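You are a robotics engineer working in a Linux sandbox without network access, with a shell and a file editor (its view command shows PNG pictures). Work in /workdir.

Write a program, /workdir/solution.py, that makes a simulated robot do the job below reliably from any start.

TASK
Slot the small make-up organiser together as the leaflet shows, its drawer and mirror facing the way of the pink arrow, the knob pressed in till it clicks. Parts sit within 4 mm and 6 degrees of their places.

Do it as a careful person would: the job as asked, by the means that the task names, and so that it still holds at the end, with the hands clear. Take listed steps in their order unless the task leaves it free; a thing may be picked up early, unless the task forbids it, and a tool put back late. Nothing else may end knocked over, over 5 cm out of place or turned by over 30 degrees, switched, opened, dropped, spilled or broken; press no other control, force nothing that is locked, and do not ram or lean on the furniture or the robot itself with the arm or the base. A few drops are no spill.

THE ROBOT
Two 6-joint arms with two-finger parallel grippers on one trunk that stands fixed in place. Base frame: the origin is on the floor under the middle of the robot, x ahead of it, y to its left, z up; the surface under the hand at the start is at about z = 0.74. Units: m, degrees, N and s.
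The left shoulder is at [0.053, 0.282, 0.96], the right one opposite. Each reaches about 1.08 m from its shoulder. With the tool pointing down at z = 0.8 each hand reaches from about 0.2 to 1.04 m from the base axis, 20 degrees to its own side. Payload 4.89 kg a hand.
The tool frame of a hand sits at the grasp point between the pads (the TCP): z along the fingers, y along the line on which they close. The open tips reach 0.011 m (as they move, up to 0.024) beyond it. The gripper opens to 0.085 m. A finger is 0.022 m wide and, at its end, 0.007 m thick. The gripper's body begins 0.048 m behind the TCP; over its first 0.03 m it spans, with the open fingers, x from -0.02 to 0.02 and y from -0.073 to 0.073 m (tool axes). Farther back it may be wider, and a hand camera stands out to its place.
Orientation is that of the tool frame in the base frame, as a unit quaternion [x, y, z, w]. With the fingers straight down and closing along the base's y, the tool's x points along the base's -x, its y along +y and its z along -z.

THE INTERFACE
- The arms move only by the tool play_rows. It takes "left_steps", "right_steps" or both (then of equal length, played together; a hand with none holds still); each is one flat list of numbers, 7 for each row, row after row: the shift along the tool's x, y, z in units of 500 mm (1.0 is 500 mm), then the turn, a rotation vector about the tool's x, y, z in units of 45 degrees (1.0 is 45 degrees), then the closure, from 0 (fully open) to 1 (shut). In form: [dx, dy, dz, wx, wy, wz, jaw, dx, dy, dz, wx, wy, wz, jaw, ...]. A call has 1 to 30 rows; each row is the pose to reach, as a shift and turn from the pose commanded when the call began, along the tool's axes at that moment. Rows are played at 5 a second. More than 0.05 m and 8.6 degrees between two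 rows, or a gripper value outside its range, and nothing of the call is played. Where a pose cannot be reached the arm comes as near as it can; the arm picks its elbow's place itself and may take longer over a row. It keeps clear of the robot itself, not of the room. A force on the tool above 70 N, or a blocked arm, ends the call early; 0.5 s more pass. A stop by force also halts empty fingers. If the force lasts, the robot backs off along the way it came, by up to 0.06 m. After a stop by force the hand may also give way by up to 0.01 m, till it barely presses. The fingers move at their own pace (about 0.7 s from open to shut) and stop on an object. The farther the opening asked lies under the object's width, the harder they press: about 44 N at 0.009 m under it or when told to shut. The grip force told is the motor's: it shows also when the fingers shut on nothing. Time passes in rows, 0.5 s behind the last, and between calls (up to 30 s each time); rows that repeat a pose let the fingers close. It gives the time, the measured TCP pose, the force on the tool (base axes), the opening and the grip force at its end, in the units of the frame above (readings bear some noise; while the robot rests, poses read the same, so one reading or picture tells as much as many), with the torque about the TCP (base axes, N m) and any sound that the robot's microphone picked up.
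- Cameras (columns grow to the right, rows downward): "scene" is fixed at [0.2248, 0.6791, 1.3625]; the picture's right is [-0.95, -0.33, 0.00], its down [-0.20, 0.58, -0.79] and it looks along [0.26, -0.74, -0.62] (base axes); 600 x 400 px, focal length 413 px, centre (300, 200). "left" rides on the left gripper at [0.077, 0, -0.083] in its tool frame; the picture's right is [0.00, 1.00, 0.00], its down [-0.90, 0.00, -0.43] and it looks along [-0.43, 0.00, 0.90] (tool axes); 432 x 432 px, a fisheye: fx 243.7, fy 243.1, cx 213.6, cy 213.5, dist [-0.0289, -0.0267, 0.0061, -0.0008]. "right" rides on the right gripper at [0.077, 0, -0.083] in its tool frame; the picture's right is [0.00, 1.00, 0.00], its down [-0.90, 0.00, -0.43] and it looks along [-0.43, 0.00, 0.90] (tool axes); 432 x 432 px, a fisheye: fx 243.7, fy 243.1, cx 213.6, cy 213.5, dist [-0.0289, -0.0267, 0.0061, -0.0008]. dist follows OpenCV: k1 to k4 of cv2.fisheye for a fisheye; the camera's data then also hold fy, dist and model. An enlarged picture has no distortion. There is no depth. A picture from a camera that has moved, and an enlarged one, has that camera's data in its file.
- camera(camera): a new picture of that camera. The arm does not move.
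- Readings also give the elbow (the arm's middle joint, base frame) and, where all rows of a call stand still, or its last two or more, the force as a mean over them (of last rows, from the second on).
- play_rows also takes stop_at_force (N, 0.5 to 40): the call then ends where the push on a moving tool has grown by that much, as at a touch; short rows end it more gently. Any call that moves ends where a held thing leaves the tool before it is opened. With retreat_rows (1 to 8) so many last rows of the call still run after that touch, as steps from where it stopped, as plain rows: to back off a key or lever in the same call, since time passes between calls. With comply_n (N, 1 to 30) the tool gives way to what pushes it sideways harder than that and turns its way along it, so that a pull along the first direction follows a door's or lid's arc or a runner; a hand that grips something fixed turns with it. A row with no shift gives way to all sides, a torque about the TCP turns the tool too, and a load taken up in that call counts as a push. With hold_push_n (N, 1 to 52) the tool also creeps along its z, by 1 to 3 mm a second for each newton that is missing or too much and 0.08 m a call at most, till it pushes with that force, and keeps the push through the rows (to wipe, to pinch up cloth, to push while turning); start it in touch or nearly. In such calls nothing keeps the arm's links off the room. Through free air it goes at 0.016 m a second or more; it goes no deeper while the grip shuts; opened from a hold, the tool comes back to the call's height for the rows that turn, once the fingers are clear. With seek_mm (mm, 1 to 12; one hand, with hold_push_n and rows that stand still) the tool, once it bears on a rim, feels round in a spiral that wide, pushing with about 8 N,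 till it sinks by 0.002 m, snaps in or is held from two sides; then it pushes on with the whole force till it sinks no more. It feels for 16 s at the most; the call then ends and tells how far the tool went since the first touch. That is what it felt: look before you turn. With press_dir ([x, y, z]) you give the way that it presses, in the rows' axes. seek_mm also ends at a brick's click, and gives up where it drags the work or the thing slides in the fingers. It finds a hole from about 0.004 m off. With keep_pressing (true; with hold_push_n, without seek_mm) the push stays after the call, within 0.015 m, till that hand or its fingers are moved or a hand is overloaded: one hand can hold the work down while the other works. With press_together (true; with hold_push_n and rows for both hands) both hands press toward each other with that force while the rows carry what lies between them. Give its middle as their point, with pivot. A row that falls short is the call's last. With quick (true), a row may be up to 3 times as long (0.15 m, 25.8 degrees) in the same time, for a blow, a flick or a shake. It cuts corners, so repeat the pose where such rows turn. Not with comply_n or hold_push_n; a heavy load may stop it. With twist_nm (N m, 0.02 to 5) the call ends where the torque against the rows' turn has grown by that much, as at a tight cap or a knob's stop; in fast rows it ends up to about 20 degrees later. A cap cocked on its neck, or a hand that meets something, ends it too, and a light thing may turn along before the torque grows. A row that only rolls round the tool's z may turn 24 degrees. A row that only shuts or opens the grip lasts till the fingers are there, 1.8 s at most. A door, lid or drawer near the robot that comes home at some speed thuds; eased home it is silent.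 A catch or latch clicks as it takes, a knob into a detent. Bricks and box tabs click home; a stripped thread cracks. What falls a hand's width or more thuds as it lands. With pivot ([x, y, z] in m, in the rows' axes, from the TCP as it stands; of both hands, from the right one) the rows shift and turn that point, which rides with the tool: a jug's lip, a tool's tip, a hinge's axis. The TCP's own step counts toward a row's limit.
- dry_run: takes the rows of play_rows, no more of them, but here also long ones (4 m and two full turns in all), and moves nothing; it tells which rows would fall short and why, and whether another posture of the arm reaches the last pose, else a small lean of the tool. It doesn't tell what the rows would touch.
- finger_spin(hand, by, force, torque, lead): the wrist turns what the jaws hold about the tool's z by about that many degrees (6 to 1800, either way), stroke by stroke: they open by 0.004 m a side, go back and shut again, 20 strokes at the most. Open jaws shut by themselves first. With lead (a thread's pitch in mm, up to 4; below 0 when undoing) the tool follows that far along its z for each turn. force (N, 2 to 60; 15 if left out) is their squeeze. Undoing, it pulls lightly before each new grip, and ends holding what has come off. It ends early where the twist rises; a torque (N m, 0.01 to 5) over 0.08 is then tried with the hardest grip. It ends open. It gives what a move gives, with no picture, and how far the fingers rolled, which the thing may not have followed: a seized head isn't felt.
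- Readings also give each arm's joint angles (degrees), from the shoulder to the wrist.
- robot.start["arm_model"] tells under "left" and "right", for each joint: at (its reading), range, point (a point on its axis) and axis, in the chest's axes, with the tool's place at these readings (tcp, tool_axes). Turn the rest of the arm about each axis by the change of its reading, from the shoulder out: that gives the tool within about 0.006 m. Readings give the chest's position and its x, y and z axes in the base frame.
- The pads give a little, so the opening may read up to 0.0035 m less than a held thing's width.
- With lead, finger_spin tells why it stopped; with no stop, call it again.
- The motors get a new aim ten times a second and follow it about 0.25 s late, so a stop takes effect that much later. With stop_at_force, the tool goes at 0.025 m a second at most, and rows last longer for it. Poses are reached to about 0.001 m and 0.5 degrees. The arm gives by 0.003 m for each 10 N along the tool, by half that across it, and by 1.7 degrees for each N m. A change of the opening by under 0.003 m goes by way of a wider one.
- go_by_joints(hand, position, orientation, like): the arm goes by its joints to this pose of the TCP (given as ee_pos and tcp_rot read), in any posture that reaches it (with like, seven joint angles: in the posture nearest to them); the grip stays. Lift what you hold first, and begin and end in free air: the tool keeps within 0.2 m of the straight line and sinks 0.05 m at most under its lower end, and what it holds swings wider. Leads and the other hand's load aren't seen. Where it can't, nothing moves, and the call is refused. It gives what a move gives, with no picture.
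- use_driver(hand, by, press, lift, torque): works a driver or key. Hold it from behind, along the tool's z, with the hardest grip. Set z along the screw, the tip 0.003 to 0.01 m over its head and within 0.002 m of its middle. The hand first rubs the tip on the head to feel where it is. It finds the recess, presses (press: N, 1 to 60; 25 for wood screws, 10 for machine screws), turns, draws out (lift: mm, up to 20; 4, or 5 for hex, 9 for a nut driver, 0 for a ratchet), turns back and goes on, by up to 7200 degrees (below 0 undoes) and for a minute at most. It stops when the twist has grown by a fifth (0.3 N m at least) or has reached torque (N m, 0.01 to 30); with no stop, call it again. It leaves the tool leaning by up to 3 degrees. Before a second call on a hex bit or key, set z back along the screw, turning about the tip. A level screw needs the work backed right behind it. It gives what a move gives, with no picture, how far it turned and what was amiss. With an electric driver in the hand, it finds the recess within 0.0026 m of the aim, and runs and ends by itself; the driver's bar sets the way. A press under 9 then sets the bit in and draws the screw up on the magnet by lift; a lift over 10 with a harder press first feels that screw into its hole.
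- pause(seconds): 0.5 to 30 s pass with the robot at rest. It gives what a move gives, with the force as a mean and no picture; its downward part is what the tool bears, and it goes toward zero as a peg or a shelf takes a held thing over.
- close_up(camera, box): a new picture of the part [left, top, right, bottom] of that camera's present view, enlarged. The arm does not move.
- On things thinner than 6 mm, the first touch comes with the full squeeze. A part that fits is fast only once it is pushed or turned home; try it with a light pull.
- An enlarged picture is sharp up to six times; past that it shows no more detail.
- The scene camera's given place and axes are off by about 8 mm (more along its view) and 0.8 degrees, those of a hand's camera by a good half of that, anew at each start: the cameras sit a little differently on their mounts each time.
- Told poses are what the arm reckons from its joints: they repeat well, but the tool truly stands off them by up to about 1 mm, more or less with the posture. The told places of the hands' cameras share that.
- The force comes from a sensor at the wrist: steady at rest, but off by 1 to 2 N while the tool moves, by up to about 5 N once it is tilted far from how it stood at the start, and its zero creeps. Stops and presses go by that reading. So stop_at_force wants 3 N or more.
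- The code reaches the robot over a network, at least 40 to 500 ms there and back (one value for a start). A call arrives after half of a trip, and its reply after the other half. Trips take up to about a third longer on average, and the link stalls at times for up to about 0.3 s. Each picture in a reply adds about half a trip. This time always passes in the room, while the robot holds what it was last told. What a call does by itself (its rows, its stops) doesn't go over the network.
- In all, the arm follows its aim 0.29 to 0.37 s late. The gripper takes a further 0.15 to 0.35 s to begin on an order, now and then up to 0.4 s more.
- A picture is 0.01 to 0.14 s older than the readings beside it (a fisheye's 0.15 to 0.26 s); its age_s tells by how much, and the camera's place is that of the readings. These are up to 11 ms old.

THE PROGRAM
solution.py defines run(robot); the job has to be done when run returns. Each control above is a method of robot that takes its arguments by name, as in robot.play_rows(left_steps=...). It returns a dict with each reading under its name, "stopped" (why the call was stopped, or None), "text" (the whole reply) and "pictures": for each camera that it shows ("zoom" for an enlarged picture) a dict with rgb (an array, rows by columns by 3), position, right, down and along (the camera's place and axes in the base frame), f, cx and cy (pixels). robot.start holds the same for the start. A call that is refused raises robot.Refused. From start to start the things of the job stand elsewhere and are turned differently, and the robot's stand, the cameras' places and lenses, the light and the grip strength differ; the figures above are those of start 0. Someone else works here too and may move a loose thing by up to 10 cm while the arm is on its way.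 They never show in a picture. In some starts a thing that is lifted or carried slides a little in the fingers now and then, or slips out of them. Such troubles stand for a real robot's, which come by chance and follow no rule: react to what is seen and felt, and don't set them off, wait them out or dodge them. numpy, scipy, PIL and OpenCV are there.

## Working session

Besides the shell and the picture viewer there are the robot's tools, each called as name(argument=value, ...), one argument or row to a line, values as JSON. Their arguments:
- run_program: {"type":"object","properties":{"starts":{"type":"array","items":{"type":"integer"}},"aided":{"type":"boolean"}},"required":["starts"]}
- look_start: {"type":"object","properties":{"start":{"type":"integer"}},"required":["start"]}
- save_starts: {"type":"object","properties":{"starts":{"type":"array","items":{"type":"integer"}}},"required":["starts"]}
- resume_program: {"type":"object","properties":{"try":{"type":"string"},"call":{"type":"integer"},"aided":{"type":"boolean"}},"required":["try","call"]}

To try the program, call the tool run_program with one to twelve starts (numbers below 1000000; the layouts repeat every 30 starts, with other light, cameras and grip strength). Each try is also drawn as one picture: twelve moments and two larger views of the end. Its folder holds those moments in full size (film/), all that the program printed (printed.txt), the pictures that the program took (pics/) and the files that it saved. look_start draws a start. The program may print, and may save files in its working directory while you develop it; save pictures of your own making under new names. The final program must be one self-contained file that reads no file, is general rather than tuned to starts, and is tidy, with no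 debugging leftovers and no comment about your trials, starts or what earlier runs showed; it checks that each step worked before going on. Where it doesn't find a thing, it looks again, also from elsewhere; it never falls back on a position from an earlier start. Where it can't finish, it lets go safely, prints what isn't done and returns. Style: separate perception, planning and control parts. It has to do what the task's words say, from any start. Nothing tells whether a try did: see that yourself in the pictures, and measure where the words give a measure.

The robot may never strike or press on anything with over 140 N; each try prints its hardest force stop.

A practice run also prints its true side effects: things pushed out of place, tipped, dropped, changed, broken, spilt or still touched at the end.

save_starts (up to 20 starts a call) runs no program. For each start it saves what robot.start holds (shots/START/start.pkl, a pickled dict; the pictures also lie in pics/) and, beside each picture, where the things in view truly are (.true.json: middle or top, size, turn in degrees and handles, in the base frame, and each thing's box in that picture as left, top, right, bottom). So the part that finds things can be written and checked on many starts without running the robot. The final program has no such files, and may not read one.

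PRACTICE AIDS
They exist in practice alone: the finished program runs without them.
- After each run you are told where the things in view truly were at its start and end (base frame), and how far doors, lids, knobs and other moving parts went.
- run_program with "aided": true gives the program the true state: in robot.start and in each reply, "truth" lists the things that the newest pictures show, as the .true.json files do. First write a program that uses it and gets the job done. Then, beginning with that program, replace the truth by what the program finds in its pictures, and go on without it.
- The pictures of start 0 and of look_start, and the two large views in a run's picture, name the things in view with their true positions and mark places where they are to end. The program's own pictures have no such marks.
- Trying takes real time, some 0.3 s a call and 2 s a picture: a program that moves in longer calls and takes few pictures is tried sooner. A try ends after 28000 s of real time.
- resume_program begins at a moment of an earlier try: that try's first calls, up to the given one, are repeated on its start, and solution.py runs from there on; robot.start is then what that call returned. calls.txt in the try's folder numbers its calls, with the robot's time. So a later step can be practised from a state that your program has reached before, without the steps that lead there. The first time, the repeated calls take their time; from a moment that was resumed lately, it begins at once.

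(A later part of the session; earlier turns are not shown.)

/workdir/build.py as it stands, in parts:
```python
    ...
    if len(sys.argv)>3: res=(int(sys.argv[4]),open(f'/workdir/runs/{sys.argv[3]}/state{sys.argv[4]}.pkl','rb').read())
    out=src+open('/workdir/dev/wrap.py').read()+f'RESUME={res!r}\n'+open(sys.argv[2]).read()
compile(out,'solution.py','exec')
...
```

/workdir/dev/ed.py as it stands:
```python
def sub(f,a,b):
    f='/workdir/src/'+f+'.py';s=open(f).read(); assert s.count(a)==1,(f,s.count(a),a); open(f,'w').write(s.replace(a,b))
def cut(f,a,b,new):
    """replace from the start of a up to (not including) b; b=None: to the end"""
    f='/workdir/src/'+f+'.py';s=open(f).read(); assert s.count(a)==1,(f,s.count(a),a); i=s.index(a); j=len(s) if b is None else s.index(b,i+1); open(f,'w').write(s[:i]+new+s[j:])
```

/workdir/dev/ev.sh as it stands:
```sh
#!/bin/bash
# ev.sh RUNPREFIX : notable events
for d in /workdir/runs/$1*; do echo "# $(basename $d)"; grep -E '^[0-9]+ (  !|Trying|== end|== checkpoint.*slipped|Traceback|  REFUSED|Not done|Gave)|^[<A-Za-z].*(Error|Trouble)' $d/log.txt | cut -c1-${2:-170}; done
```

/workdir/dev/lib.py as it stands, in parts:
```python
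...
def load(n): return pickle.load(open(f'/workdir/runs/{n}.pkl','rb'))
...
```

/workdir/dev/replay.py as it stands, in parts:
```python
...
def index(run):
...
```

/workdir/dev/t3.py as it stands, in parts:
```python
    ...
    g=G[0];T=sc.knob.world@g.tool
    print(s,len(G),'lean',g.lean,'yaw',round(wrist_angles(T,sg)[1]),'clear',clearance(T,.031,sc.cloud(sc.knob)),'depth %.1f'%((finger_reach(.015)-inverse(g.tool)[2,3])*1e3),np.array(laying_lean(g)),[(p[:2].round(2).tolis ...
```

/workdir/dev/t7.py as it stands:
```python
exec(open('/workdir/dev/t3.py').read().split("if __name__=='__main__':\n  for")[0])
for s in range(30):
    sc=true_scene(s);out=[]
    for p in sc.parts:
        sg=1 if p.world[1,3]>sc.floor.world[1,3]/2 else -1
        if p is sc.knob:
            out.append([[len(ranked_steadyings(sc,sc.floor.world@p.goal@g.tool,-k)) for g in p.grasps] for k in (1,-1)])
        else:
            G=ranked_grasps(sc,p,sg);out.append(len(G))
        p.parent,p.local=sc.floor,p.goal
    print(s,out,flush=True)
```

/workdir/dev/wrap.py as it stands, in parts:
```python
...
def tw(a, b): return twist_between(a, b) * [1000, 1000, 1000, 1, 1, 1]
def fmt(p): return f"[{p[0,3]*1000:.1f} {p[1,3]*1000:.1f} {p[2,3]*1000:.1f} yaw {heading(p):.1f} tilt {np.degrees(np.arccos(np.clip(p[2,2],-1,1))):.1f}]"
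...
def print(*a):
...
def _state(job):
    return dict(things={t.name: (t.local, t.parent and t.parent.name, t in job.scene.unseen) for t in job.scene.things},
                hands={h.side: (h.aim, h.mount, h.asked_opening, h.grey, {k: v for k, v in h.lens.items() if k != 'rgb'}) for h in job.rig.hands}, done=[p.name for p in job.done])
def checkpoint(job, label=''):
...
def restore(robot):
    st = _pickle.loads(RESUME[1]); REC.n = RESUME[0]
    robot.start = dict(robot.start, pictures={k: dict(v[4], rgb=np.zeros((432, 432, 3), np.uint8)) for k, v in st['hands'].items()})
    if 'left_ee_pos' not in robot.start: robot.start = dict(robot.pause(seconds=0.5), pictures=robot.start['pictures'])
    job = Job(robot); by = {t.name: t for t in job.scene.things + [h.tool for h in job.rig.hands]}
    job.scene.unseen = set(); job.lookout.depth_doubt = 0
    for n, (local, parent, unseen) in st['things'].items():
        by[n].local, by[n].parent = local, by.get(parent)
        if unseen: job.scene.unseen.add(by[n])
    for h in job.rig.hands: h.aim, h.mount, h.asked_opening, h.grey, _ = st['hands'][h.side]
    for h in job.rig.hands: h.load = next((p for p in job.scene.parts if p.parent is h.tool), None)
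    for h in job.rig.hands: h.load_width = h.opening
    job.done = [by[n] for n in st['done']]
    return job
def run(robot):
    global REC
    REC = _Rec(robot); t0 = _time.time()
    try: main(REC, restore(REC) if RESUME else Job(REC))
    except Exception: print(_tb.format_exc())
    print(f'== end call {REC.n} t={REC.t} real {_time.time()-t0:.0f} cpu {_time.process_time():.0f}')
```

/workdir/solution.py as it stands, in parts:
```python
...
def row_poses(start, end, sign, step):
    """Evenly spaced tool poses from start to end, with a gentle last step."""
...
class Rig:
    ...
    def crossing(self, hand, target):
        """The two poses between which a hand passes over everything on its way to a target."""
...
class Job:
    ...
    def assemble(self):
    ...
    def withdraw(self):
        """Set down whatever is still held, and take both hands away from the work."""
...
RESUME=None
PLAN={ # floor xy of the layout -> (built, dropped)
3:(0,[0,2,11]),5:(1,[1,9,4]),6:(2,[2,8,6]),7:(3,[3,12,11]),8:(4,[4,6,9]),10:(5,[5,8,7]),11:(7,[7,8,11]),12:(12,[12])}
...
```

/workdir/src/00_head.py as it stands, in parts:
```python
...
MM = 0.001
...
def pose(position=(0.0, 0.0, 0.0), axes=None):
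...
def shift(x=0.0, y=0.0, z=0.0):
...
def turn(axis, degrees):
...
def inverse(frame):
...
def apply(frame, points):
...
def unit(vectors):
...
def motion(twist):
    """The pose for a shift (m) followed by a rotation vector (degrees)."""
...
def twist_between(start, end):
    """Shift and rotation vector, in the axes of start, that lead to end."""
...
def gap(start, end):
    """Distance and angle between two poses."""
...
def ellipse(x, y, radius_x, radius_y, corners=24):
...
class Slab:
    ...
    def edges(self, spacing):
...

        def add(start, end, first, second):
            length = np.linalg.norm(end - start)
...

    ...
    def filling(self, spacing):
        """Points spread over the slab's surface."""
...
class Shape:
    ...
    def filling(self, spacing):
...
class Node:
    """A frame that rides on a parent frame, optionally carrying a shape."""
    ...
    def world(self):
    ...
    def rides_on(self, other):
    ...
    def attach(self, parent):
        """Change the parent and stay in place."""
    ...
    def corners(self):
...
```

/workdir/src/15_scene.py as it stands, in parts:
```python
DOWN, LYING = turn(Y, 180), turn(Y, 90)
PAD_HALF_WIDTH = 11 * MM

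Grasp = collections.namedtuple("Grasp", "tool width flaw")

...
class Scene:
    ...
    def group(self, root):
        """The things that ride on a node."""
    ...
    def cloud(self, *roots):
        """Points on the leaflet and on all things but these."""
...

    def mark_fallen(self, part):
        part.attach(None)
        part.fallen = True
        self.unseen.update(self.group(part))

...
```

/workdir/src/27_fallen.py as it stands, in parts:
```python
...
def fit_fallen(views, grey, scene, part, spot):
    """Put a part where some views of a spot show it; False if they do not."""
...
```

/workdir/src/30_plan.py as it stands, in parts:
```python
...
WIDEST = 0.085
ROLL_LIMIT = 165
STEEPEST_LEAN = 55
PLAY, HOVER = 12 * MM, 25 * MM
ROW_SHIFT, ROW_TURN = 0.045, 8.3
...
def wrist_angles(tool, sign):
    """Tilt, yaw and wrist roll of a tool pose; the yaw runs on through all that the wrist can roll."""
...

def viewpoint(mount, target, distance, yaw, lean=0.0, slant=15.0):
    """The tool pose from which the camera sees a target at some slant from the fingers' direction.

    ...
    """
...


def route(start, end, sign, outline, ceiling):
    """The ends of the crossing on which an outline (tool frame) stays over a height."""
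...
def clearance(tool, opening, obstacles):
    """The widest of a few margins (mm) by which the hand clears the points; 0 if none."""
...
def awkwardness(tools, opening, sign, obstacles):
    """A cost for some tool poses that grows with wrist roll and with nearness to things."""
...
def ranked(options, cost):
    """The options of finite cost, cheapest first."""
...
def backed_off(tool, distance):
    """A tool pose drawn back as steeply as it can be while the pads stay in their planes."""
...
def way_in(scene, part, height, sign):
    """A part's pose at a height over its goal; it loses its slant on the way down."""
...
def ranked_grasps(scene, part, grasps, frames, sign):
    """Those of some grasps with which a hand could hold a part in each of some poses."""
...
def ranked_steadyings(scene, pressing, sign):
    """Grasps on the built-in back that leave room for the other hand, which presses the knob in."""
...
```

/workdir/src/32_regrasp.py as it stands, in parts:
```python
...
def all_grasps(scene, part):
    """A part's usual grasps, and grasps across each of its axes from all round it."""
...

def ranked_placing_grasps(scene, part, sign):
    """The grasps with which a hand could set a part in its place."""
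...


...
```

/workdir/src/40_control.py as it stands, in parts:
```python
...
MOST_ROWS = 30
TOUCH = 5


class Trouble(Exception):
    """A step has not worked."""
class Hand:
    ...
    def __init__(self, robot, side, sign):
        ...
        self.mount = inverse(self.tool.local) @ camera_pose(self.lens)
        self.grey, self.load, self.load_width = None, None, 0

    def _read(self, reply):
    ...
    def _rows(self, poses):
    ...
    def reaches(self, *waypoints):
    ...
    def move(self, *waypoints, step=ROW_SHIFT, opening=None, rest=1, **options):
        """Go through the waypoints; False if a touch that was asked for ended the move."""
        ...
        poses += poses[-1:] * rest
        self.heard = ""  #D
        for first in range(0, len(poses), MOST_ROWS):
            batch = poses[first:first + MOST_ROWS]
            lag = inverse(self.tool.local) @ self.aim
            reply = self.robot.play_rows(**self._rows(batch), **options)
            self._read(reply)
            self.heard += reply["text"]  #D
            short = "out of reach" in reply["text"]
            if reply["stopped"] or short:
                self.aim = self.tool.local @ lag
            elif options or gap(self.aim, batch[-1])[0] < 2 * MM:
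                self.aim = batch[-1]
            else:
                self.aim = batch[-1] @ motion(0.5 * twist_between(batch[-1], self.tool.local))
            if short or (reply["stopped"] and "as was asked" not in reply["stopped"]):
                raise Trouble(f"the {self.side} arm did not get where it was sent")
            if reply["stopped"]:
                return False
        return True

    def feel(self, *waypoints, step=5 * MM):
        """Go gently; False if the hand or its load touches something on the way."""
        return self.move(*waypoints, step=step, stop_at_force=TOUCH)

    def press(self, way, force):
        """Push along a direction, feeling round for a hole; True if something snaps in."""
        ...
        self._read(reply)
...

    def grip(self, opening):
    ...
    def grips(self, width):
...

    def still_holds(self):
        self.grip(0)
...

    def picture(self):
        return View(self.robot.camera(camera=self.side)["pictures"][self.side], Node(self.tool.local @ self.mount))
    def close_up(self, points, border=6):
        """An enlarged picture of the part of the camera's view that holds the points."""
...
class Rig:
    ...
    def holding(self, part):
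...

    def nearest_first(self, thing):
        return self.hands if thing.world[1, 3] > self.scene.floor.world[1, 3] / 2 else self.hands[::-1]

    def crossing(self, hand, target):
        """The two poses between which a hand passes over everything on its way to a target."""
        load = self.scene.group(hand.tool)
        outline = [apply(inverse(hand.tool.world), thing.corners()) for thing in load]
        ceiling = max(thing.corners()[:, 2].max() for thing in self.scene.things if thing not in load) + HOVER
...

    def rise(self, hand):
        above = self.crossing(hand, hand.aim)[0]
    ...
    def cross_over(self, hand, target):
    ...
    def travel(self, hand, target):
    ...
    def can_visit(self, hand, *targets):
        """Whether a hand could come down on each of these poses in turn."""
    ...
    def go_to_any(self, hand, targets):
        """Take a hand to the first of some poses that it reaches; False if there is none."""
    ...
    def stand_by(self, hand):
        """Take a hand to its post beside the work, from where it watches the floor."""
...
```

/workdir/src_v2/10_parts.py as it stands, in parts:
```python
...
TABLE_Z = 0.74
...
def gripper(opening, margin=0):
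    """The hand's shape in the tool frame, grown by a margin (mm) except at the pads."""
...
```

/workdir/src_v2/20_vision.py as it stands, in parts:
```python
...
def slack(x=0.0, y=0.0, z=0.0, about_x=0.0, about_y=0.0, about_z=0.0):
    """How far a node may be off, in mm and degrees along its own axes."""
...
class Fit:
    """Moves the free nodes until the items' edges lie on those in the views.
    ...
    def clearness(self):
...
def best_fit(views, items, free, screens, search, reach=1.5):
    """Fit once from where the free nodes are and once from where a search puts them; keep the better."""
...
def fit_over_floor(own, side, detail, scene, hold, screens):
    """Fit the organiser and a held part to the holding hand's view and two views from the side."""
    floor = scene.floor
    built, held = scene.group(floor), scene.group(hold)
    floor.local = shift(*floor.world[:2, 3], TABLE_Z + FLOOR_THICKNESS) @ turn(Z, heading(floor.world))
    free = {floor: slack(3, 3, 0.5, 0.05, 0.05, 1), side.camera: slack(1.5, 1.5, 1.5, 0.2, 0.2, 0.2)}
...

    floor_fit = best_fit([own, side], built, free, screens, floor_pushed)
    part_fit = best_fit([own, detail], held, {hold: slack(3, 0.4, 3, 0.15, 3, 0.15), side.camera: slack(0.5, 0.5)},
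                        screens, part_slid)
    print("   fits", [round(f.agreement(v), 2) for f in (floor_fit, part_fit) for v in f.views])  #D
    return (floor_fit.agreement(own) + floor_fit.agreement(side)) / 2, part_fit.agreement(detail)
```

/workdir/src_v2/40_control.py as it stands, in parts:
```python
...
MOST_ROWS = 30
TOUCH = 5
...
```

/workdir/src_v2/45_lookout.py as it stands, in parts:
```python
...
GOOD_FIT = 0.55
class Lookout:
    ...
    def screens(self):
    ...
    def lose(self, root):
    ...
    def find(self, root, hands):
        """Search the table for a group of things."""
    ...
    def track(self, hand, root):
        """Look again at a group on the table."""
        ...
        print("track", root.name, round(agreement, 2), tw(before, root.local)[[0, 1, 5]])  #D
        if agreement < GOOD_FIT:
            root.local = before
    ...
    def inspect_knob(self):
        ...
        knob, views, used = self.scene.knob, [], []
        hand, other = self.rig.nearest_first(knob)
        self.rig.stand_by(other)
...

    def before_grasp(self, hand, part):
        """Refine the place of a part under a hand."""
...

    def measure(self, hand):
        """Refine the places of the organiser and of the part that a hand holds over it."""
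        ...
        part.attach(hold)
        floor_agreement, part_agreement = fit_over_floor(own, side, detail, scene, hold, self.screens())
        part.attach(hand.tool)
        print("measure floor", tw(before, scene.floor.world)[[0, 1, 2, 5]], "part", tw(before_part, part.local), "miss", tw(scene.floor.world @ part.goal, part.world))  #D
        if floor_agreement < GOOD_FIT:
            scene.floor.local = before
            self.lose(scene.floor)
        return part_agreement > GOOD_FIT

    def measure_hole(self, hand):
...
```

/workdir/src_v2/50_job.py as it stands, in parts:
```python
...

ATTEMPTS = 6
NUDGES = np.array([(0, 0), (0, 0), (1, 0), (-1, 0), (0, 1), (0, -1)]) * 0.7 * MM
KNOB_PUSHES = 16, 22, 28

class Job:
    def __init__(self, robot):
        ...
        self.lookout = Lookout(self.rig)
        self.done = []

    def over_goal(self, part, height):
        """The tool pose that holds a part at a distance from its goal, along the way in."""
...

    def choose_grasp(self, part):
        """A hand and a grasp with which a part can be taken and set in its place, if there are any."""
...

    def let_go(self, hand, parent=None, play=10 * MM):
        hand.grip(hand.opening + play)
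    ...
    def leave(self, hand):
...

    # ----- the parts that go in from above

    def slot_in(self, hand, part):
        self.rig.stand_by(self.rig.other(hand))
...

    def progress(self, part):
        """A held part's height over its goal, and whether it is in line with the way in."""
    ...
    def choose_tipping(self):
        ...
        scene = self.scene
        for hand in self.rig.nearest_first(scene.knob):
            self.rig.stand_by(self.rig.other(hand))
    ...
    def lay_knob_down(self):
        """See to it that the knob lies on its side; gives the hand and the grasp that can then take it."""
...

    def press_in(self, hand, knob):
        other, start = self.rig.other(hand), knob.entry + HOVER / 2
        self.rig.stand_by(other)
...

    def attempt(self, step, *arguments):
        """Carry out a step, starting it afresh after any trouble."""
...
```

```bash
cd /workdir && grep -h "in rack" runs/01[356]*/log.txt | awk '{print $5}' | sort -n | head -5 | tr '\n' ' '; python3 - <<'E'
exec(open('dev/ed.py').read())
# scene
sub('15_scene','''        part.attach(None)
        part.fallen = True
''','''        part.attach(None)
        part.local, part.fallen = shift(z=TABLE_Z - part.corners()[:, 2].min()) @ part.local, True
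''')
# vision
sub('20_vision','''    """Fit the organiser and a held part to the holding hand's view and two views from the side."""''',
'''    """Fit the organiser and a held part to the holding hand's view and two views from the side.

    Tells how well the organiser fits.
    """''')
cut('20_vision','    floor_fit = best_fit([own, side]',None,'''    fit = best_fit([own, side], built, free, screens, floor_pushed)
    agreement = (fit.agreement(own) + fit.agreement(side)) / 2
    first, camera = [round(fit.agreement(v), 2) for v in fit.views], side.camera.local  #D
    free = {hold: slack(3, 0.4, 3, 0.15, 3, 0.15), side.camera: slack(0.5, 0.5)}
    fit = \\
    best_fit([own, detail], held, free, screens, part_slid)
    print("   fits", first, [round(fit.agreement(v), 2) for v in fit.views], tw(camera, side.camera.local)[:2])  #D
    return agreement
'''.replace("    fit = \\\n    best_fit([own, detail], held, free, screens, part_slid)\n","    fit = (  #D\n    best_fit([own, detail], held, free, screens, part_slid)\n    )  #D\n"))
# regrasp
cut('32_regrasp','def ranked_placing_grasps',None,'''def ranked_placing_grasps(scene, part, grasps, sign):
    """Those of some grasps with which a hand could set a part in its place from above."""
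    upright = [grasp for grasp in grasps
               if grasp.tool[2, 2] < -0.8 and abs(grasp.tool[1, 1]) > 0.9 and grasp.width < part.grasps[0].width + MM]
    return ranked_grasps(scene, part, upright, [scene.floor.world @ part.goal], sign)


def ranked_pickings(scene, part):
    """The (side, grasp) pairs by which a fallen part can be picked up, those that need least passing on first."""
    obstacles, grasps = scene.cloud(part), all_grasps(scene, part)
    placing = {(sign, id(grasp)) for sign in (1, -1) for grasp in ranked_placing_grasps(scene, part, grasps, sign)}

    def cost(option):
        sign, grasp = option
        tool = part.world @ grasp.tool
        lean = np.linalg.norm(wrist_angles(tool, sign)[0])
        if lean > STEEPEST_LEAN + 15:
            return np.inf
        passes = 0 if (sign, id(grasp)) in placing else 1 if abs(grasp.tool[2, 2]) < 0.2 else 1.5
        total = 5 * passes + grasp.flaw + (lean / 40) ** 3 - sign * tool[1, 3] + awkwardness(
            [backed_off(tool, distance) for distance in (0, 0.02, 0.05)], grasp.width + PLAY, sign, obstacles)
        return total if total < np.inf and clearance(backed_off(tool, STAND_OFF), WIDEST, obstacles) else np.inf

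    return ranked(list(itertools.product((1, -1), grasps)), cost)


def leaves_room(held, grasp):
    """Whether a second hand can take a grasp on a part that is held by another."""
    aloft = shift(z=TABLE_Z + 1)
    giver = apply(aloft @ held.tool, gripper(round(held.width + PLAY / 2, 3)).filling(6 * MM))
    return clearance(aloft @ grasp.tool, grasp.width + PLAY, giver)


def handovers(scene, part, held, sign):
    """Grasps for the other hand that bring a held part nearer to being placed, each with the part's pose for it."""
    grasps, spot = all_grasps(scene, part), shift(0.47, scene.floor.world[1, 3] / 2, 1.03)
    sideways = [grasp for grasp in grasps if abs(grasp.tool[2, 2]) < 0.2]
    for grasp in ranked_placing_grasps(scene, part, grasps, -sign) + sideways:
        giving, taking = held.tool[:3, 2], grasp.tool[:3, 2]
        if not -0.55 < giving @ taking < 0.3 or leaves_room(held, grasp) < 8:
            continue
        up, left = -unit(giving + taking), sign * unit(taking - giving)
        centred = inverse(pose((held.tool + grasp.tool)[:3, 3] / 2, np.c_[np.cross(left, up), left, up]))
        for frame in (spot @ turn(Z, yaw) @ centred for yaw in (0, -25, 25)):
            if all(abs(wrist_angles(frame @ each.tool, side)[2]) < ROLL_LIMIT
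                   for each, side in ((held, sign), (grasp, -sign))):
                yield grasp, shift(z=max(0.0, scene.ceiling(part) - apply(frame, part.shape.corners)[:, 2].min())) @ frame
''')
sub('32_regrasp','''def leaves_room(held, grasp):
    """Whether a second hand can take a grasp on a part that is held by another."""''','''def room_between(held, grasp):
    """The clearance (mm) between two hands on one part."""''')
sub('32_regrasp','leaves_room(held, grasp) < 8','room_between(held, grasp) < 8')
sub('32_regrasp','''                yield grasp, shift(z=max(0.0, scene.ceiling(part) - apply(frame, part.shape.corners)[:, 2].min())) @ frame
''','''                sag = scene.ceiling(part) - apply(frame, part.shape.corners)[:, 2].min()
                yield grasp, shift(z=max(0.0, sag)) @ frame
''')
sub('30_plan','PLAY, HOVER = 12 * MM, 25 * MM','PLAY, STAND_OFF = 12 * MM, 0.11')
sub('15_scene','PAD_HALF_WIDTH = 11 * MM\n','PAD_HALF_WIDTH = 11 * MM\nHOVER = 25 * MM\n')
sub('15_scene','''    def mark_fallen(''','''    def ceiling(self, *roots):
        """A height that is clear of all things but these."""
        return HOVER + max(thing.corners()[:, 2].max() for thing in self.things
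                           if not any(thing.rides_on(root) for root in roots))

    def mark_fallen(''')
# control
sub('40_control','self.grey, self.load, self.load_width = None, None, 0','self.grey = self.load = self.grasp = None')
cut('40_control','        self.heard = ""  #D\n','    def feel(','''        self.heard = ""  #D
        return all(self._play(poses[first:first + MOST_ROWS], options) for first in range(0, len(poses), MOST_ROWS))

    def _play(self, poses, options):
        reply = self.robot.play_rows(**self._rows(poses), **options)
        self._read(reply)
        self.heard += reply["text"]  #D
        touched = "as was asked" in (reply["stopped"] or "")
        failed = not touched and (reply["stopped"] or "out of reach" in reply["text"])
        if touched:
            self.aim = nearest_along([self.aim, *poses], self.tool.local)
        elif failed or "hold_push_n" in options:
            self.aim = self.tool.local
        elif options or gap(self.aim, poses[-1])[0] < 2 * MM:
            self.aim = poses[-1]
        else:
            self.aim = poses[-1] @ motion(0.5 * twist_between(poses[-1], self.tool.local))
        if self.has_dropped():
            raise Trouble(f"the {self.load.name} has slipped out of the fingers")
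        if failed:
            raise Trouble(f"the {self.side} arm did not get where it was sent")
        return not touched

''')
sub('40_control','''    def press(self, way, force):''','''    def rub(self):
        """Circle a little while bearing down lightly, so that a part on a rim finds its slot."""
        angles = np.linspace(0, 4 * np.pi, 17)
        circle = [shift(RUB * np.cos(angle), RUB * np.sin(angle)) @ self.aim for angle in angles]
        self.move(*circle, self.aim, hold_push_n=TOUCH, press_dir=(-self.aim[2, :3]).tolist())
        print("rub", [l for l in self.reply["text"].splitlines() if ":" not in l[:22] or "heard" in l or "stopped" in l], self.force)  #D

    def press(self, way, force):''')
cut('40_control','    def still_holds(self):','    def picture(','''    def hold(self, part, grasp):
        self.load, self.grasp = part, grasp
        part.parent, part.local = self.tool, inverse(grasp.tool)

    def has_dropped(self):
        return self.load and self.asked_opening == 0 and self.opening < 0.6 * self.grasp.width

''')
sub('40_control','TOUCH = 5\n','TOUCH = 5\nRUB = 1.3 * MM\n')
sub('30_plan','''def viewpoint(''','''def nearest_along(poses, tool):
    """The pose, on the way through some poses, that lies nearest to the tool."""
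    between = [start @ motion(share * twist_between(start, end))
               for start, end in zip(poses, poses[1:]) for share in np.linspace(0, 1, 20)]
    return min(between, key=lambda each: np.linalg.norm((each - tool)[:3, 3]))


def viewpoint(''')
cut('40_control','        load = self.scene.group(hand.tool)\n','    def rise(','''        outline = [apply(inverse(hand.tool.world), thing.corners()) for thing in self.scene.group(hand.tool)]
        ceiling = self.scene.ceiling(self.left.tool, self.right.tool)
        return route(hand.aim, target, hand.sign, np.vstack([gripper(0).filling(0.01), *outline]), ceiling)

''')
sub('40_control','''    def nearest_first(self, thing):
        return self.hands if thing.world[1, 3] >''','''    def nearest_first(self, frame):
        return self.hands if frame[1, 3] >''')
# lookout
sub('45_lookout','self.rig.nearest_first(knob)','self.rig.nearest_first(knob.world)')
cut('45_lookout','    def before_grasp(','    def measure(','''    def find_fallen(self, part):
        """View the spot where a part fell from all round, and then the spots about it."""
        last = part.world
        for offset in [(0, 0), *ellipse(0, 0, 0.17, 0.2, 4)]:
            spot = np.r_[apply(last, part.shape.corners).mean(0)[:2] + offset, TABLE_Z + 0.03]
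            hand, other = self.rig.nearest_first(pose(spot))
            self.rig.stand_by(other)
            rim = spot + np.pad(ellipse(0, 0, 0.16, 0.16), ((0, 0), (0, 1)))
            views = [hand.close_up(rim) for yaw in (-135, -67, 0, 67, 135)
                     if self.rig.go_to_any(hand, [viewpoint(hand.mount, spot, 0.42, yaw, 0, 25)])]
            if len(views) > 1 and fit_fallen(views, hand.grey, self.scene, part, spot):
                self.scene.unseen.difference_update(self.scene.group(part))
                return
            part.local = last
        raise Trouble(f"the {part.name} is nowhere to be seen")

    def track_knob(self, hand):
        knob = self.scene.knob
        view, stand = hand.close_up(knob.corners(), 25), Node(pose(knob.world[:3, 3]))
        before = knob.local  #D
        knob.attach(stand)
        fit = Fit([view], [knob], {stand: slack(2, 2)}, self.screens())
        knob.attach(None)
        print("knob track", round(fit.clearness(), 2), tw(before, knob.local))  #D
        if fit.clearness() < 0.35:
            self.lose(knob)

    def track_in_rack(self, hand, part):
        fit = Fit([self.track(hand, part.parent)], [part], {part: slack(2, 0.5, 0, 1, 0, 0.5)}, self.screens())
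        print("in rack", round(fit.agreement(), 2), round(fit.clearness(), 2))  #D
        if fit.clearness() < 0.5:
            self.scene.mark_fallen(part)
            raise Trouble(f"the {part.name} is not in its rack")

    def confirm(self, hand, part):
        """Make sure that a part has not been moved away while a hand came nearer."""
        root = part.parent or part
        view = hand.close_up(self.scene.corners(root), 15)
        fit = Fit([view], self.scene.group(root), {view.camera: slack(0.5, 0.5, 0.5)}, self.screens(), (2, 1.2))
        print("between", round(fit.agreement(), 2), round(fit.clearness(), 2))  #D
        if fit.agreement() < 0.4 and fit.clearness() < 0.55:
            self.lose(root)

    def before_grasp(self, hand, part):
        """Refine the place of a part under a hand."""
        if part is self.scene.knob:
            self.track_knob(hand)
        elif part.fallen:
            self.confirm(hand, part)
        elif part.parent:
            self.track_in_rack(hand, part)
        else:
            self.track(hand, part)

    def measure_load(self, hand):
        """Refine how a part sits in a hand that offers it to the other one."""
        part, held = hand.load, self.scene.group(hand.load)
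        views = [each.close_up(self.scene.corners(part), 25) for each in (self.rig.other(hand), hand)]
        hold, before = Node(shift(z=0.012), hand.tool), part.local
        part.attach(hold)
        search = functools.partial(sweep, views, held, hold, slack(15, 0, 25, about_y=20), self.screens())
        fit = best_fit(views, held, {hold: slack(3, 1, 3, 1, 3, 1), views[0].camera: slack(1, 1, 1)},
                       self.screens(), search)
        part.attach(hand.tool)
        print("load", [round(fit.agreement(view), 2) for view in views], tw(before, part.local), (fit.state[6:9]))  #D

''')
sub('45_lookout','''hold, before = Node(shift(z=0.012), hand.tool), part.local
''','''hold = Node(shift(z=0.012), hand.tool)
        before = part.local  #D
''')
sub('45_lookout','floor_agreement, part_agreement = fit_over','agreement = fit_over')
sub('45_lookout','if floor_agreement < GOOD_FIT','if agreement < GOOD_FIT')
sub('45_lookout','        return part_agreement > GOOD_FIT\n','')
# job
sub('50_job','NUDGES = np.array([(0, 0), (0, 0), (1, 0), (-1, 0), (0, 1), (0, -1)]) * 0.7 * MM\n','')
cut('50_job','    def choose_grasp(','    def let_go(','''    def reaches_goal(self, hand, part, grasp, *earlier):
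        stops = [*earlier, *[way_in(self.scene, part, height, hand.sign) for height in (part.entry + HOVER / 2, 0)]]
        return self.rig.can_visit(hand, *[stop @ grasp.tool for stop in stops])

    def choose_grasp(self, part):
        """A hand and a grasp with which a part can be taken and set in its place, if there are any."""
        goal = self.scene.floor.world @ part.goal
        for hand in self.rig.nearest_first(part.world):
            self.rig.stand_by(self.rig.other(hand))
            for grasp in ranked_grasps(self.scene, part, part.grasps, [part.world, goal], hand.sign):
                if part is self.scene.knob and not ranked_steadyings(self.scene, goal @ grasp.tool, -hand.sign):
                    continue
                if self.reaches_goal(hand, part, grasp, shift(-3 * MM) @ part.world):
                    return hand, grasp
        return None

    def choose_picking(self, part):
        """A hand and a grasp with which a part can be picked up at all."""
        for sign, grasp in ranked_pickings(self.scene, part)[:40]:
            hand, tool = self.rig.left if sign > 0 else self.rig.right, part.world @ grasp.tool
            self.rig.stand_by(self.rig.other(hand))
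            if self.rig.can_visit(hand, backed_off(tool, STAND_OFF), tool):
                print("picking", hand.side, round(grasp.width * 1e3), fmt(tool @ DOWN), grasp.tool[:3, 2:].T * [[1], [1e3]])  #D
                return hand, grasp
        raise Trouble(f"the {part.name} cannot be got at")

    def take(self, hand, part, grasp):
        self.rig.travel(hand, backed_off(part.world @ grasp.tool, STAND_OFF))
        self.lookout.before_grasp(hand, part)
        tool = part.world @ grasp.tool
        hand.move(backed_off(tool, STAND_OFF - 0.01), opening=grasp.width + PLAY, rest=3)
        if not hand.feel(tool) and gap(hand.tool.world, tool)[0] > 2 * MM:
            self.lookout.lose(part.parent or part)
        self.lookout.confirm(hand, part)
        hand.grip(0)
        print("grip", hand.side, grasp.flaw, hand.opening, hand.force, tw(tool, hand.tool.world))  #D
        if not hand.grips(grasp.width):
            hand.grip(grasp.width + PLAY)
            self.lookout.lose(part.parent or part)
        hand.hold(part, grasp)
        hand.move(backed_off(hand.aim, 0.04), step=0.01, rest=0)

''')
sub('50_job','''    # ----- the parts that go in from above
''','''    # ----- passing a part from hand to hand

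    def choose_handover(self, giver, taker):
        held = giver.grasp._replace(tool=inverse(giver.load.local))
        for grasp, frame in itertools.islice(handovers(self.scene, giver.load, held, giver.sign), 40):
            tool = frame @ grasp.tool
            if self.rig.can_visit(giver, frame @ held.tool) and taker.reaches(tool @ shift(z=-STAND_OFF), tool):
                return grasp, frame
        raise Trouble(f"the {giver.load.name} cannot be passed on")

    def hand_over(self, giver):
        part, taker = giver.load, self.rig.other(giver)
        self.rig.stand_by(taker)
        grasp, frame = self.choose_handover(giver, taker)
        print("handover", giver.side, round(grasp.width * 1e3), fmt(frame @ inverse(part.local) @ DOWN), fmt(frame @ grasp.tool @ DOWN), grasp.tool[:3, 2:].T * [[1], [1e3]])  #D
        self.rig.travel(giver, frame @ inverse(part.local))
        self.rig.travel(taker, frame @ grasp.tool @ shift(z=-STAND_OFF))
        self.lookout.measure_load(giver)
        if not room_between(giver.grasp._replace(tool=inverse(part.local)), grasp):
            raise Trouble(f"the {part.name} has slid in the fingers")
        tool = part.world @ grasp.tool
        taker.move(tool @ shift(z=0.02 - STAND_OFF), opening=grasp.width + PLAY, rest=3)
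        if taker.feel(tool):
            taker.grip(0)
        print("taken", taker.opening, taker.force, tw(tool, taker.tool.world))  #D
        leaver = giver if taker.asked_opening == 0 and taker.grips(grasp.width) else taker
        self.let_go(leaver)
        if leaver is giver:
            taker.hold(part, grasp)
        leaver.move(leaver.aim @ shift(z=-STAND_OFF), step=0.012, rest=0)
        self.rig.stand_by(leaver)

    def hold_upright(self, part):
        """Pass a part on until a hand has it the way it goes in; gives that hand."""
        for _ in range(ATTEMPTS):
            hand = self.rig.holding(part)
            self.rig.stand_by(self.rig.other(hand))
            if (ranked_placing_grasps(self.scene, part, [hand.grasp], hand.sign)
                    and self.reaches_goal(hand, part, hand.grasp)):
                return hand
            self.hand_over(hand)
        raise Trouble(f"the {part.name} cannot be held upright")

    # ----- the parts that go in from above
''')
cut('50_job','    def slot_in(','    def progress(','''    def slot_in(self, part):
        hand = self.hold_upright(part)
        self.rig.cross_over(hand, self.over_goal(part, part.entry + HOVER))
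        hand.feel(self.over_goal(part, part.entry + HOVER))
        self.lookout.measure(hand)
        for _ in range(ATTEMPTS):
            height, aligned = self.progress(part)
            start = height + 5 * MM if aligned else max(height, part.entry + HOVER / 2)
            hand.move(shift(z=start - height + 2 * MM) @ hand.aim, self.over_goal(part, start), step=6 * MM)
            if aligned:
                self.lower(hand, part)
            self.lookout.measure(hand)
            height, still_aligned = self.progress(part)
            if aligned and still_aligned and height < SEATED:
                self.let_go(hand, self.scene.floor)
                part.local = part.goal
                return self.leave(hand)
        raise Trouble(f"the {part.name} does not go in")

    def lower(self, hand, part):
        """Feel a part down its way in, and rub it off the rims on which it catches."""
        for rubs_left in (2, 1, 0):
            heights = [each for each in (0.075, 0.045, -4 * MM) if each < self.progress(part)[0]]
            hand.feel(*[OFFSET(part) @ self.over_goal(part, each) for each in heights], step=3 * MM)
            print("down", tw(self.scene.floor.world @ part.goal, part.world), "as was asked" in hand.heard, hand.force)  #D
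            if self.progress(part)[0] < SEATED or not rubs_left:
                return
            hand.rub()
            print("rubbed", tw(self.scene.floor.world @ part.goal, part.world))  #D

''')
sub('50_job','ATTEMPTS = 6\n','ATTEMPTS = 6\nSEATED = 2.5 * MM\n')
sub('50_job','self.rig.nearest_first(scene.knob)','self.rig.nearest_first(scene.knob.world)')
sub('50_job','''    def press_in(self, hand, knob):
        other, start''','''    def press_in(self, knob):
        hand = self.rig.holding(knob)
        other, start''')
cut('50_job','    def add(','    def attempt(','''    def locate(self, part):
        """Search for the floor and for a part, if sight of them has been lost."""
        scene, root = self.scene, part.parent or part
        if scene.floor in scene.unseen:
            self.lookout.find(scene.floor, sorted(self.rig.hands, key=lambda hand: hand.load is part))
        if root not in scene.unseen or part is scene.knob:
            return
        if not part.fallen:
            return self.lookout.find(root, self.rig.nearest_first(root.world))
        self.lookout.find_fallen(part)
        if np.less(gap(part.world, scene.floor.world @ part.goal), (2 * MM, 1.5)).all():
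            part.parent, part.local = scene.floor, part.goal

    def add(self, part):
        is_knob = part is self.scene.knob
        self.locate(part)
        if part.parent is self.scene.floor:
            return
        if not self.rig.holding(part):
            hand, grasp = self.lay_knob_down() if is_knob else self.choose_grasp(part) or self.choose_picking(part)
            self.take(hand, part, grasp)
        (self.press_in if is_knob else self.slot_in)(part)

    def back_off(self):
        """Free the hands that carry nothing, and lift both clear."""
        for hand in self.rig.hands:
            if hand.load:
                with contextlib.suppress(Trouble):
                    hand.grip(0)
            if hand.has_dropped():
                self.scene.mark_fallen(hand.load)
                hand.load = None
            if not hand.load and hand.asked_opening == 0:
                self.let_go(hand)
        for hand in sorted(self.rig.hands, key=lambda each: -each.aim[2, 3]):
            self.rig.rise(hand)

''')
sub('50_job','''        self.done = []
''','')
E
python3 - <<'E'
s=open('/workdir/dev/wrap.py').read()
s=s.replace("t in job.scene.unseen) for t in job.scene.things},","t in job.scene.unseen) for t in job.scene.things}, fallen=[p.name for p in job.scene.parts if p.fallen], grasps={h.side: h.grasp and tuple(h.grasp) for h in job.rig.hands},")
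s=s.replace(", done=[p.name for p in job.done])",")")
s=s.replace("""    for h in job.rig.hands: h.load_width = h.opening
    job.done = [by[n] for n in st['done']]
""","""    for h in job.rig.hands:
        g = st.get('grasps', {}).get(h.side); h.grasp = g and Grasp(*g)
    for n in st.get('fallen', []): by[n].fallen = True
""")
s=s.replace("def run(robot):","def OFFSET(part): return pose()\ndef run(robot):")
open('/workdir/dev/wrap.py','w').write(s)
s=open('/workdir/dev/t7.py').read().replace("ranked_grasps(sc,p,sg)","ranked_grasps(sc,p,p.grasps,[p.world,sc.floor.world@p.goal],sg)");open('/workdir/dev/t7.py','w').write(s)
s=open('/workdir/dev/t3.py').read().replace("'lean',g.lean,","'lean',round(np.linalg.norm(wrist_angles(T,sg)[0])),");open('/workdir/dev/t3.py','w').write(s)
E
cd /workdir; export OMP_NUM_THREADS=1; (python3 dev/t7.py > /tmp/a.txt 2>&1 & python3 dev/t3.py > /tmp/b.txt 2>&1; wait); cat /tmp/a.txt; cut -c1-170 /tmp/b.txt
```

```text
0.7 0.74 0.75 0.75 0.75 0 [10, 10, 6, 6, 6, 6, 2, 2, 6, 6, [[6, 0], [6, 0]], 2, 10]
1 [10, 10, 6, 6, 6, 6, 2, 2, 6, 6, [[6, 0], [6, 0]], 2, 10]
2 [10, 10, 6, 6, 6, 6, 2, 2, 6, 6, [[6, 0], [6, 0]], 2, 10]
3 [10, 10, 6, 6, 6, 6, 2, 2, 6, 6, [[6, 0], [6, 0]], 2, 9]
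4 [10, 10, 6, 6, 6, 6, 2, 2, 6, 6, [[0, 0], [6, 6]], 1, 10]
5 [10, 10, 6, 6, 6, 6, 2, 2, 6, 6, [[4, 0], [6, 0]], 1, 10]
6 [10, 10, 6, 6, 6, 6, 2, 2, 6, 6, [[6, 0], [6, 0]], 2, 9]
7 [10, 10, 6, 6, 6, 6, 2, 2, 6, 6, [[2, 0], [6, 0]], 2, 10]
8 [10, 8, 6, 3, 6, 6, 2, 2, 6, 6, [[6, 2], [2, 0]], 2, 9]
9 [10, 10, 6, 6, 6, 6, 2, 2, 6, 6, [[2, 0], [6, 0]], 2, 9]
10 [10, 10, 6, 6, 6, 6, 2, 2, 6, 6, [[6, 0], [2, 0]], 1, 10]
11 [10, 10, 6, 6, 6, 6, 2, 2, 6, 6, [[2, 0], [6, 2]], 1, 10]
12 [10, 10, 6, 6, 6, 6, 2, 2, 6, 6, [[6, 0], [2, 0]], 1, 10]
13 [10, 10, 6, 6, 6, 6, 2, 2, 6, 6, [[6, 0], [2, 0]], 1, 10]
14 [10, 10, 6, 6, 6, 6, 2, 2, 6, 6, [[4, 0], [6, 0]], 1, 10]
15 [10, 10, 6, 6, 6, 6, 2, 2, 6, 6, [[6, 0], [6, 0]], 2, 10]
16 [10, 10, 6, 6, 6, 6, 2, 2, 6, 6, [[6, 0], [6, 0]], 1, 10]
17 [10, 10, 6, 5, 6, 6, 2, 2, 6, 6, [[6, 2], [2, 0]], 2, 10]
18 [10, 10, 6, 6, 6, 6, 2, 2, 6, 6, [[6, 0], [2, 0]], 1, 9]
19 [10, 10, 6, 6, 6, 6, 2, 2, 6, 6, [[2, 0], [4, 0]], 2, 10]
20 [10, 10, 6, 6, 6, 6, 2, 2, 6, 6, [[4, 0], [2, 0]], 1, 9]
21 [10, 10, 6, 6, 6, 6, 2, 2, 6, 6, [[6, 0], [4, 0]], 1, 10]
22 [10, 10, 6, 5, 6, 6, 2, 2, 6, 6, [[6, 0], [2, 0]], 1, 10]
23 [10, 10, 6, 6, 6, 6, 2, 2, 6, 6, [[2, 0], [6, 0]], 2, 9]
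24 [10, 10, 6, 6, 6, 6, 2, 2, 6, 6, [[6, 0], [6, 0]], 2, 9]
25 [10, 10, 6, 6, 6, 6, 2, 2, 6, 6, [[6, 0], [2, 0]], 2, 10]
26 [10, 10, 6, 6, 6, 6, 2, 2, 6, 6, [[2, 0], [6, 0]], 2, 10]
27 [10, 10, 6, 6, 6, 6, 2, 2, 6, 6, [[6, 0], [6, 0]], 1, 10]
28 [10, 10, 6, 6, 6, 6, 2, 2, 6, 6, [[6, 0], [6, 0]], 2, 10]
29 [10, 10, 6, 6, 6, 6, 2, 2, 6, 6, [[6, 0], [6, 0]], 2, 10]
0 59 lean 30 yaw -45 clear 8 depth 5.0 [55.  5.] [([0.27, 0.11], [80, 60, 40]), ([0.27, 0.06], [80, 60, -80])] 12 1.2s
1 57 lean 30 yaw -22 clear 8 depth 5.0 [55.  5.] [([0.35, 0.18], [80, 100, -100]), ([0.58, -0.16], [])] 11 0.8s
2 5 lean 30 yaw 0 clear 4 depth 5.0 [55.  5.] [([0.34, 0.2], [80, 100, 120]), ([0.26, -0.14], [100, -220, -180])] 11 1.0s
3 51 lean 30 yaw 22 clear 8 depth 5.0 [55.  5.] [([0.28, 0.01], [80, 100, 120]), ([0.29, 0.13], [-80, 80, 100])] 11 1.2s
4 47 lean 30 yaw -22 clear 8 depth 5.0 [55.  5.] [([0.27, -0.11], [160, 180, 80]), ([0.44, -0.11], [140, 160, 80])] 15 1.3s
5 59 lean 30 yaw -45 clear 8 depth 5.0 [55.  5.] [([0.31, 0.15], [100, -80, -100]), ([0.3, 0.0], [80, -80, -100])] 10 1.2s
6 37 lean 30 yaw 45 clear 8 depth 5.0 [55.  5.] [([0.27, 0.09], [-60, -80, 80]), ([0.27, 0.04], [80, 100, 120])] 14 1.2s
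7 28 lean 30 yaw 68 clear 8 depth 5.0 [55.  5.] [([0.28, 0.02], [60, 80, -80]), ([0.28, -0.04], [60, 80, -80])] 15 1.2s
8 42 lean 30 yaw 45 clear 8 depth 5.0 [55.  5.] [([0.32, 0.21], [80, 100, 120]), ([0.32, 0.15], [80, 100, 120])] 13 1.3s
9 19 lean 30 yaw 45 clear 4 depth 1.5 [30.    2.19] [([0.26, -0.14], [60, -200]), ([0.28, -0.0], [-60, -80, -40])] 12 0.9s
10 27 lean 30 yaw 67 clear 8 depth 5.0 [55.  5.] [([0.29, 0.11], [-80, 80, 100]), ([0.28, 0.02], [80, 100, 120])] 13 0.9s
11 28 lean 30 yaw 68 clear 8 depth 5.0 [55.  5.] [([0.27, -0.05], [80, 100, 120]), ([0.27, 0.0], [80, 100, 120])] 7 1.1s
12 57 lean 30 yaw -22 clear 8 depth 5.0 [55.  5.] [([0.32, -0.09], [-180, -200, 60]), ([0.33, 0.05], [80, 100, -120])] 8 1.0s
13 57 lean 30 yaw -22 clear 8 depth 5.0 [55.  5.] [([0.65, -0.07], []), ([0.62, -0.02], [-180])] 15 0.8s
14 59 lean 30 yaw 67 clear 4 depth 5.0 [55.  5.] [([0.27, 0.01], [80, 100, 120]), ([0.27, 0.06], [80, 100, 120])] 10 1.1s
15 32 lean 20 yaw -23 clear 8 depth 0.8 [55. 15.] [([0.38, 0.23], [100, -80, -100]), ([0.26, 0.15], [-80, 40, 60])] 16 1.2s
16 46 lean 30 yaw -68 clear 8 depth 5.0 [55.  5.] [([0.27, 0.08], [80, 100, 120]), ([0.27, 0.14], [-60, -80, 80])] 14 1.1s
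17 48 lean 30 yaw 0 clear 8 depth 5.0 [55.  5.] [([0.37, 0.21], [120, 140, 160]), ([0.32, 0.2], [80, 100, 120])] 16 1.0s
18 6 lean 30 yaw -45 clear 8 depth 5.0 [55.  5.] [([0.34, 0.2], [-80, 120, 140]), ([0.33, 0.14], [-80, 80, 100])] 18 1.0s
19 43 lean 30 yaw 23 clear 8 depth 5.0 [55.  5.] [([0.39, 0.13], [-80, 100, 120]), ([0.39, 0.0], [80, 100, 120])] 16 0.9s
20 1 lean 20 yaw 0 clear 1 depth 0.8 [55. 15.] [([0.36, 0.04], [80, 100, -100]), ([0.37, 0.09], [60, 80, 100])] 8 0.9s
21 15 lean 30 yaw 23 clear 8 depth 5.0 [55.  5.] [([0.3, 0.19], [80, 100, 120]), ([0.28, 0.09], [-80, 80, 100])] 15 1.0s
22 18 lean 30 yaw 22 clear 8 depth 5.0 [55.  5.] [([0.33, 0.22], [80, 100, 120]), ([0.32, 0.07], [80, 100, 120])] 11 1.1s
23 59 lean 30 yaw -45 clear 8 depth 5.0 [55.  5.] [([0.44, 0.09], [100, 120, -140]), ([0.31, -0.1], [60, -100, 100])] 12 1.4s
24 58 lean 30 yaw -45 clear 8 depth 5.0 [55.  5.] [([0.28, 0.04], [80, 100, -120]), ([0.28, 0.1], [80, -80, 100])] 17 0.9s
25 57 lean 30 yaw -45 clear 8 depth 5.0 [55.  5.] [([0.33, 0.13], [80, 60, 100]), ([0.33, 0.08], [80, 60, 100])] 10 1.0s
26 56 lean 30 yaw -45 clear 8 depth 5.0 [55.  5.] [([0.39, -0.08], [60, 80, 100]), ([0.39, -0.02], [60, 80, -80])] 14 1.0s
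27 52 lean 30 yaw -22 clear 8 depth 5.0 [55.  5.] [([0.26, -0.12], [-180, -200, 40]), ([0.54, 0.1], [-140])] 15 1.2s
28 57 lean 30 yaw -45 clear 8 depth 5.0 [55.  5.] [([0.27, 0.03], [60, 80, 100]), ([0.27, 0.09], [80, 60, -80])] 11 1.1s
29 20 lean 30 yaw -22 clear 8 depth 5.0 [55.  5.] [([0.28, 0.18], [120, 140, 160]), ([0.26, 0.05], [80, 100, 120])] 21 1.2s
```

```bash
cd /workdir && python3 - <<'E'
exec(open('dev/ed.py').read())
sub('50_job','''            hand, grasp = self.lay_knob_down() if is_knob else self.choose_grasp(part) or self.choose_picking(part)
            self.take(hand, part, grasp)
''','''            choice = self.lay_knob_down() if is_knob else part.world[2, 2] > 0.99 and self.choose_grasp(part)
            hand, grasp = choice or self.choose_picking(part)
            self.take(hand, part, grasp)
''')
sub('50_job','''            hand.feel(*[OFFSET(part) @ self.over_goal(part, each) for each in heights], step=3 * MM)
''','''            hand.feel(*[self.over_goal(part, each) for each in heights], step=3 * MM)
''')
s=open('/workdir/dev/wrap.py').read().replace("def OFFSET(part): return pose()\n","");open('/workdir/dev/wrap.py','w').write(s)
E
cat > dev/e4.py <<'E'
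def main(robot, job):
    sc,L,R=job.scene,job.lookout,job.rig
    try:
        if not RESUME: job.assemble()
        for part in sc.parts:
            if part.parent is sc.floor: continue
            checkpoint(job,'next: '+part.name);job.attempt(job.add,part)
    except Trouble as t: print('Gave up:',t)
    job.withdraw();checkpoint(job,'end')
    for h in R.hands: h.close_up(sc.corners(sc.floor))
E
cat > dev/drops.py <<'E'
FLOORS={3: [0.415, -0.005], 5: [0.432, -0.003], 6: [0.41, -0.019], 7: [0.414, -0.121], 8: [0.456, 0.101], 10: [0.427, -0.015], 11: [0.399, -0.066], 12: [0.465, 0.045]}
_slot,_lower,_todo=Job.slot_in,Job.lower,{}
def slot_in(job,part):
    sc,R=job.scene,job.rig
    if not _todo:
        s=min(FLOORS,key=lambda k:np.linalg.norm(np.array(FLOORS[k])-sc.floor.world[:2,3]));_todo.update(drops=list(PLAN.get(s,[])),rng=np.random.default_rng(s+SEED),off=set());print('layout',s)
    k=sc.parts.index(part)
    if k in _todo['drops']:
        _todo['drops'].remove(k);hand=R.holding(part)
        up,over=R.crossing(hand,job.over_goal(part,part.entry+HOVER))
        path=row_poses(up,over,hand.sign,.02);hand.move(up,path[int(_todo['rng'].uniform(0.1,1)*len(path))],rest=0)
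        hand.grip(hand.opening+.01);print('== DROPPED',part.name);hand.grip(0)
    return _slot(job,part)
def lower(job,hand,part):
    if OFF and part not in _todo['off']:
        _todo['off'].add(part);a=_todo['rng'].uniform(0,6.28);o=shift(OFF*np.cos(a),OFF*np.sin(a));job.scene.floor.local=job.scene.floor.local@o;print('offset',o[:2,3]*1e3)
        hand.move(job.over_goal(part,job.progress(part)[0]-3*MM))
    return _lower(job,hand,part)
Job.slot_in,Job.lower=slot_in,lower
E
(cat dev/e4.py dev/drops.py; echo "PLAN={3:[0,2,11],5:[1,9,4],6:[2,8,6],7:[3,12,11]};SEED=0;OFF=.0009") > dev/e7.py; python3 build.py dev dev/e7.py; python3 -m pyflakes solution.py 2>/dev/null | head; sed -i 's/== checkpoint.\*slipped/== DROP/' dev/ev.sh
```

```text
2194 lines
```

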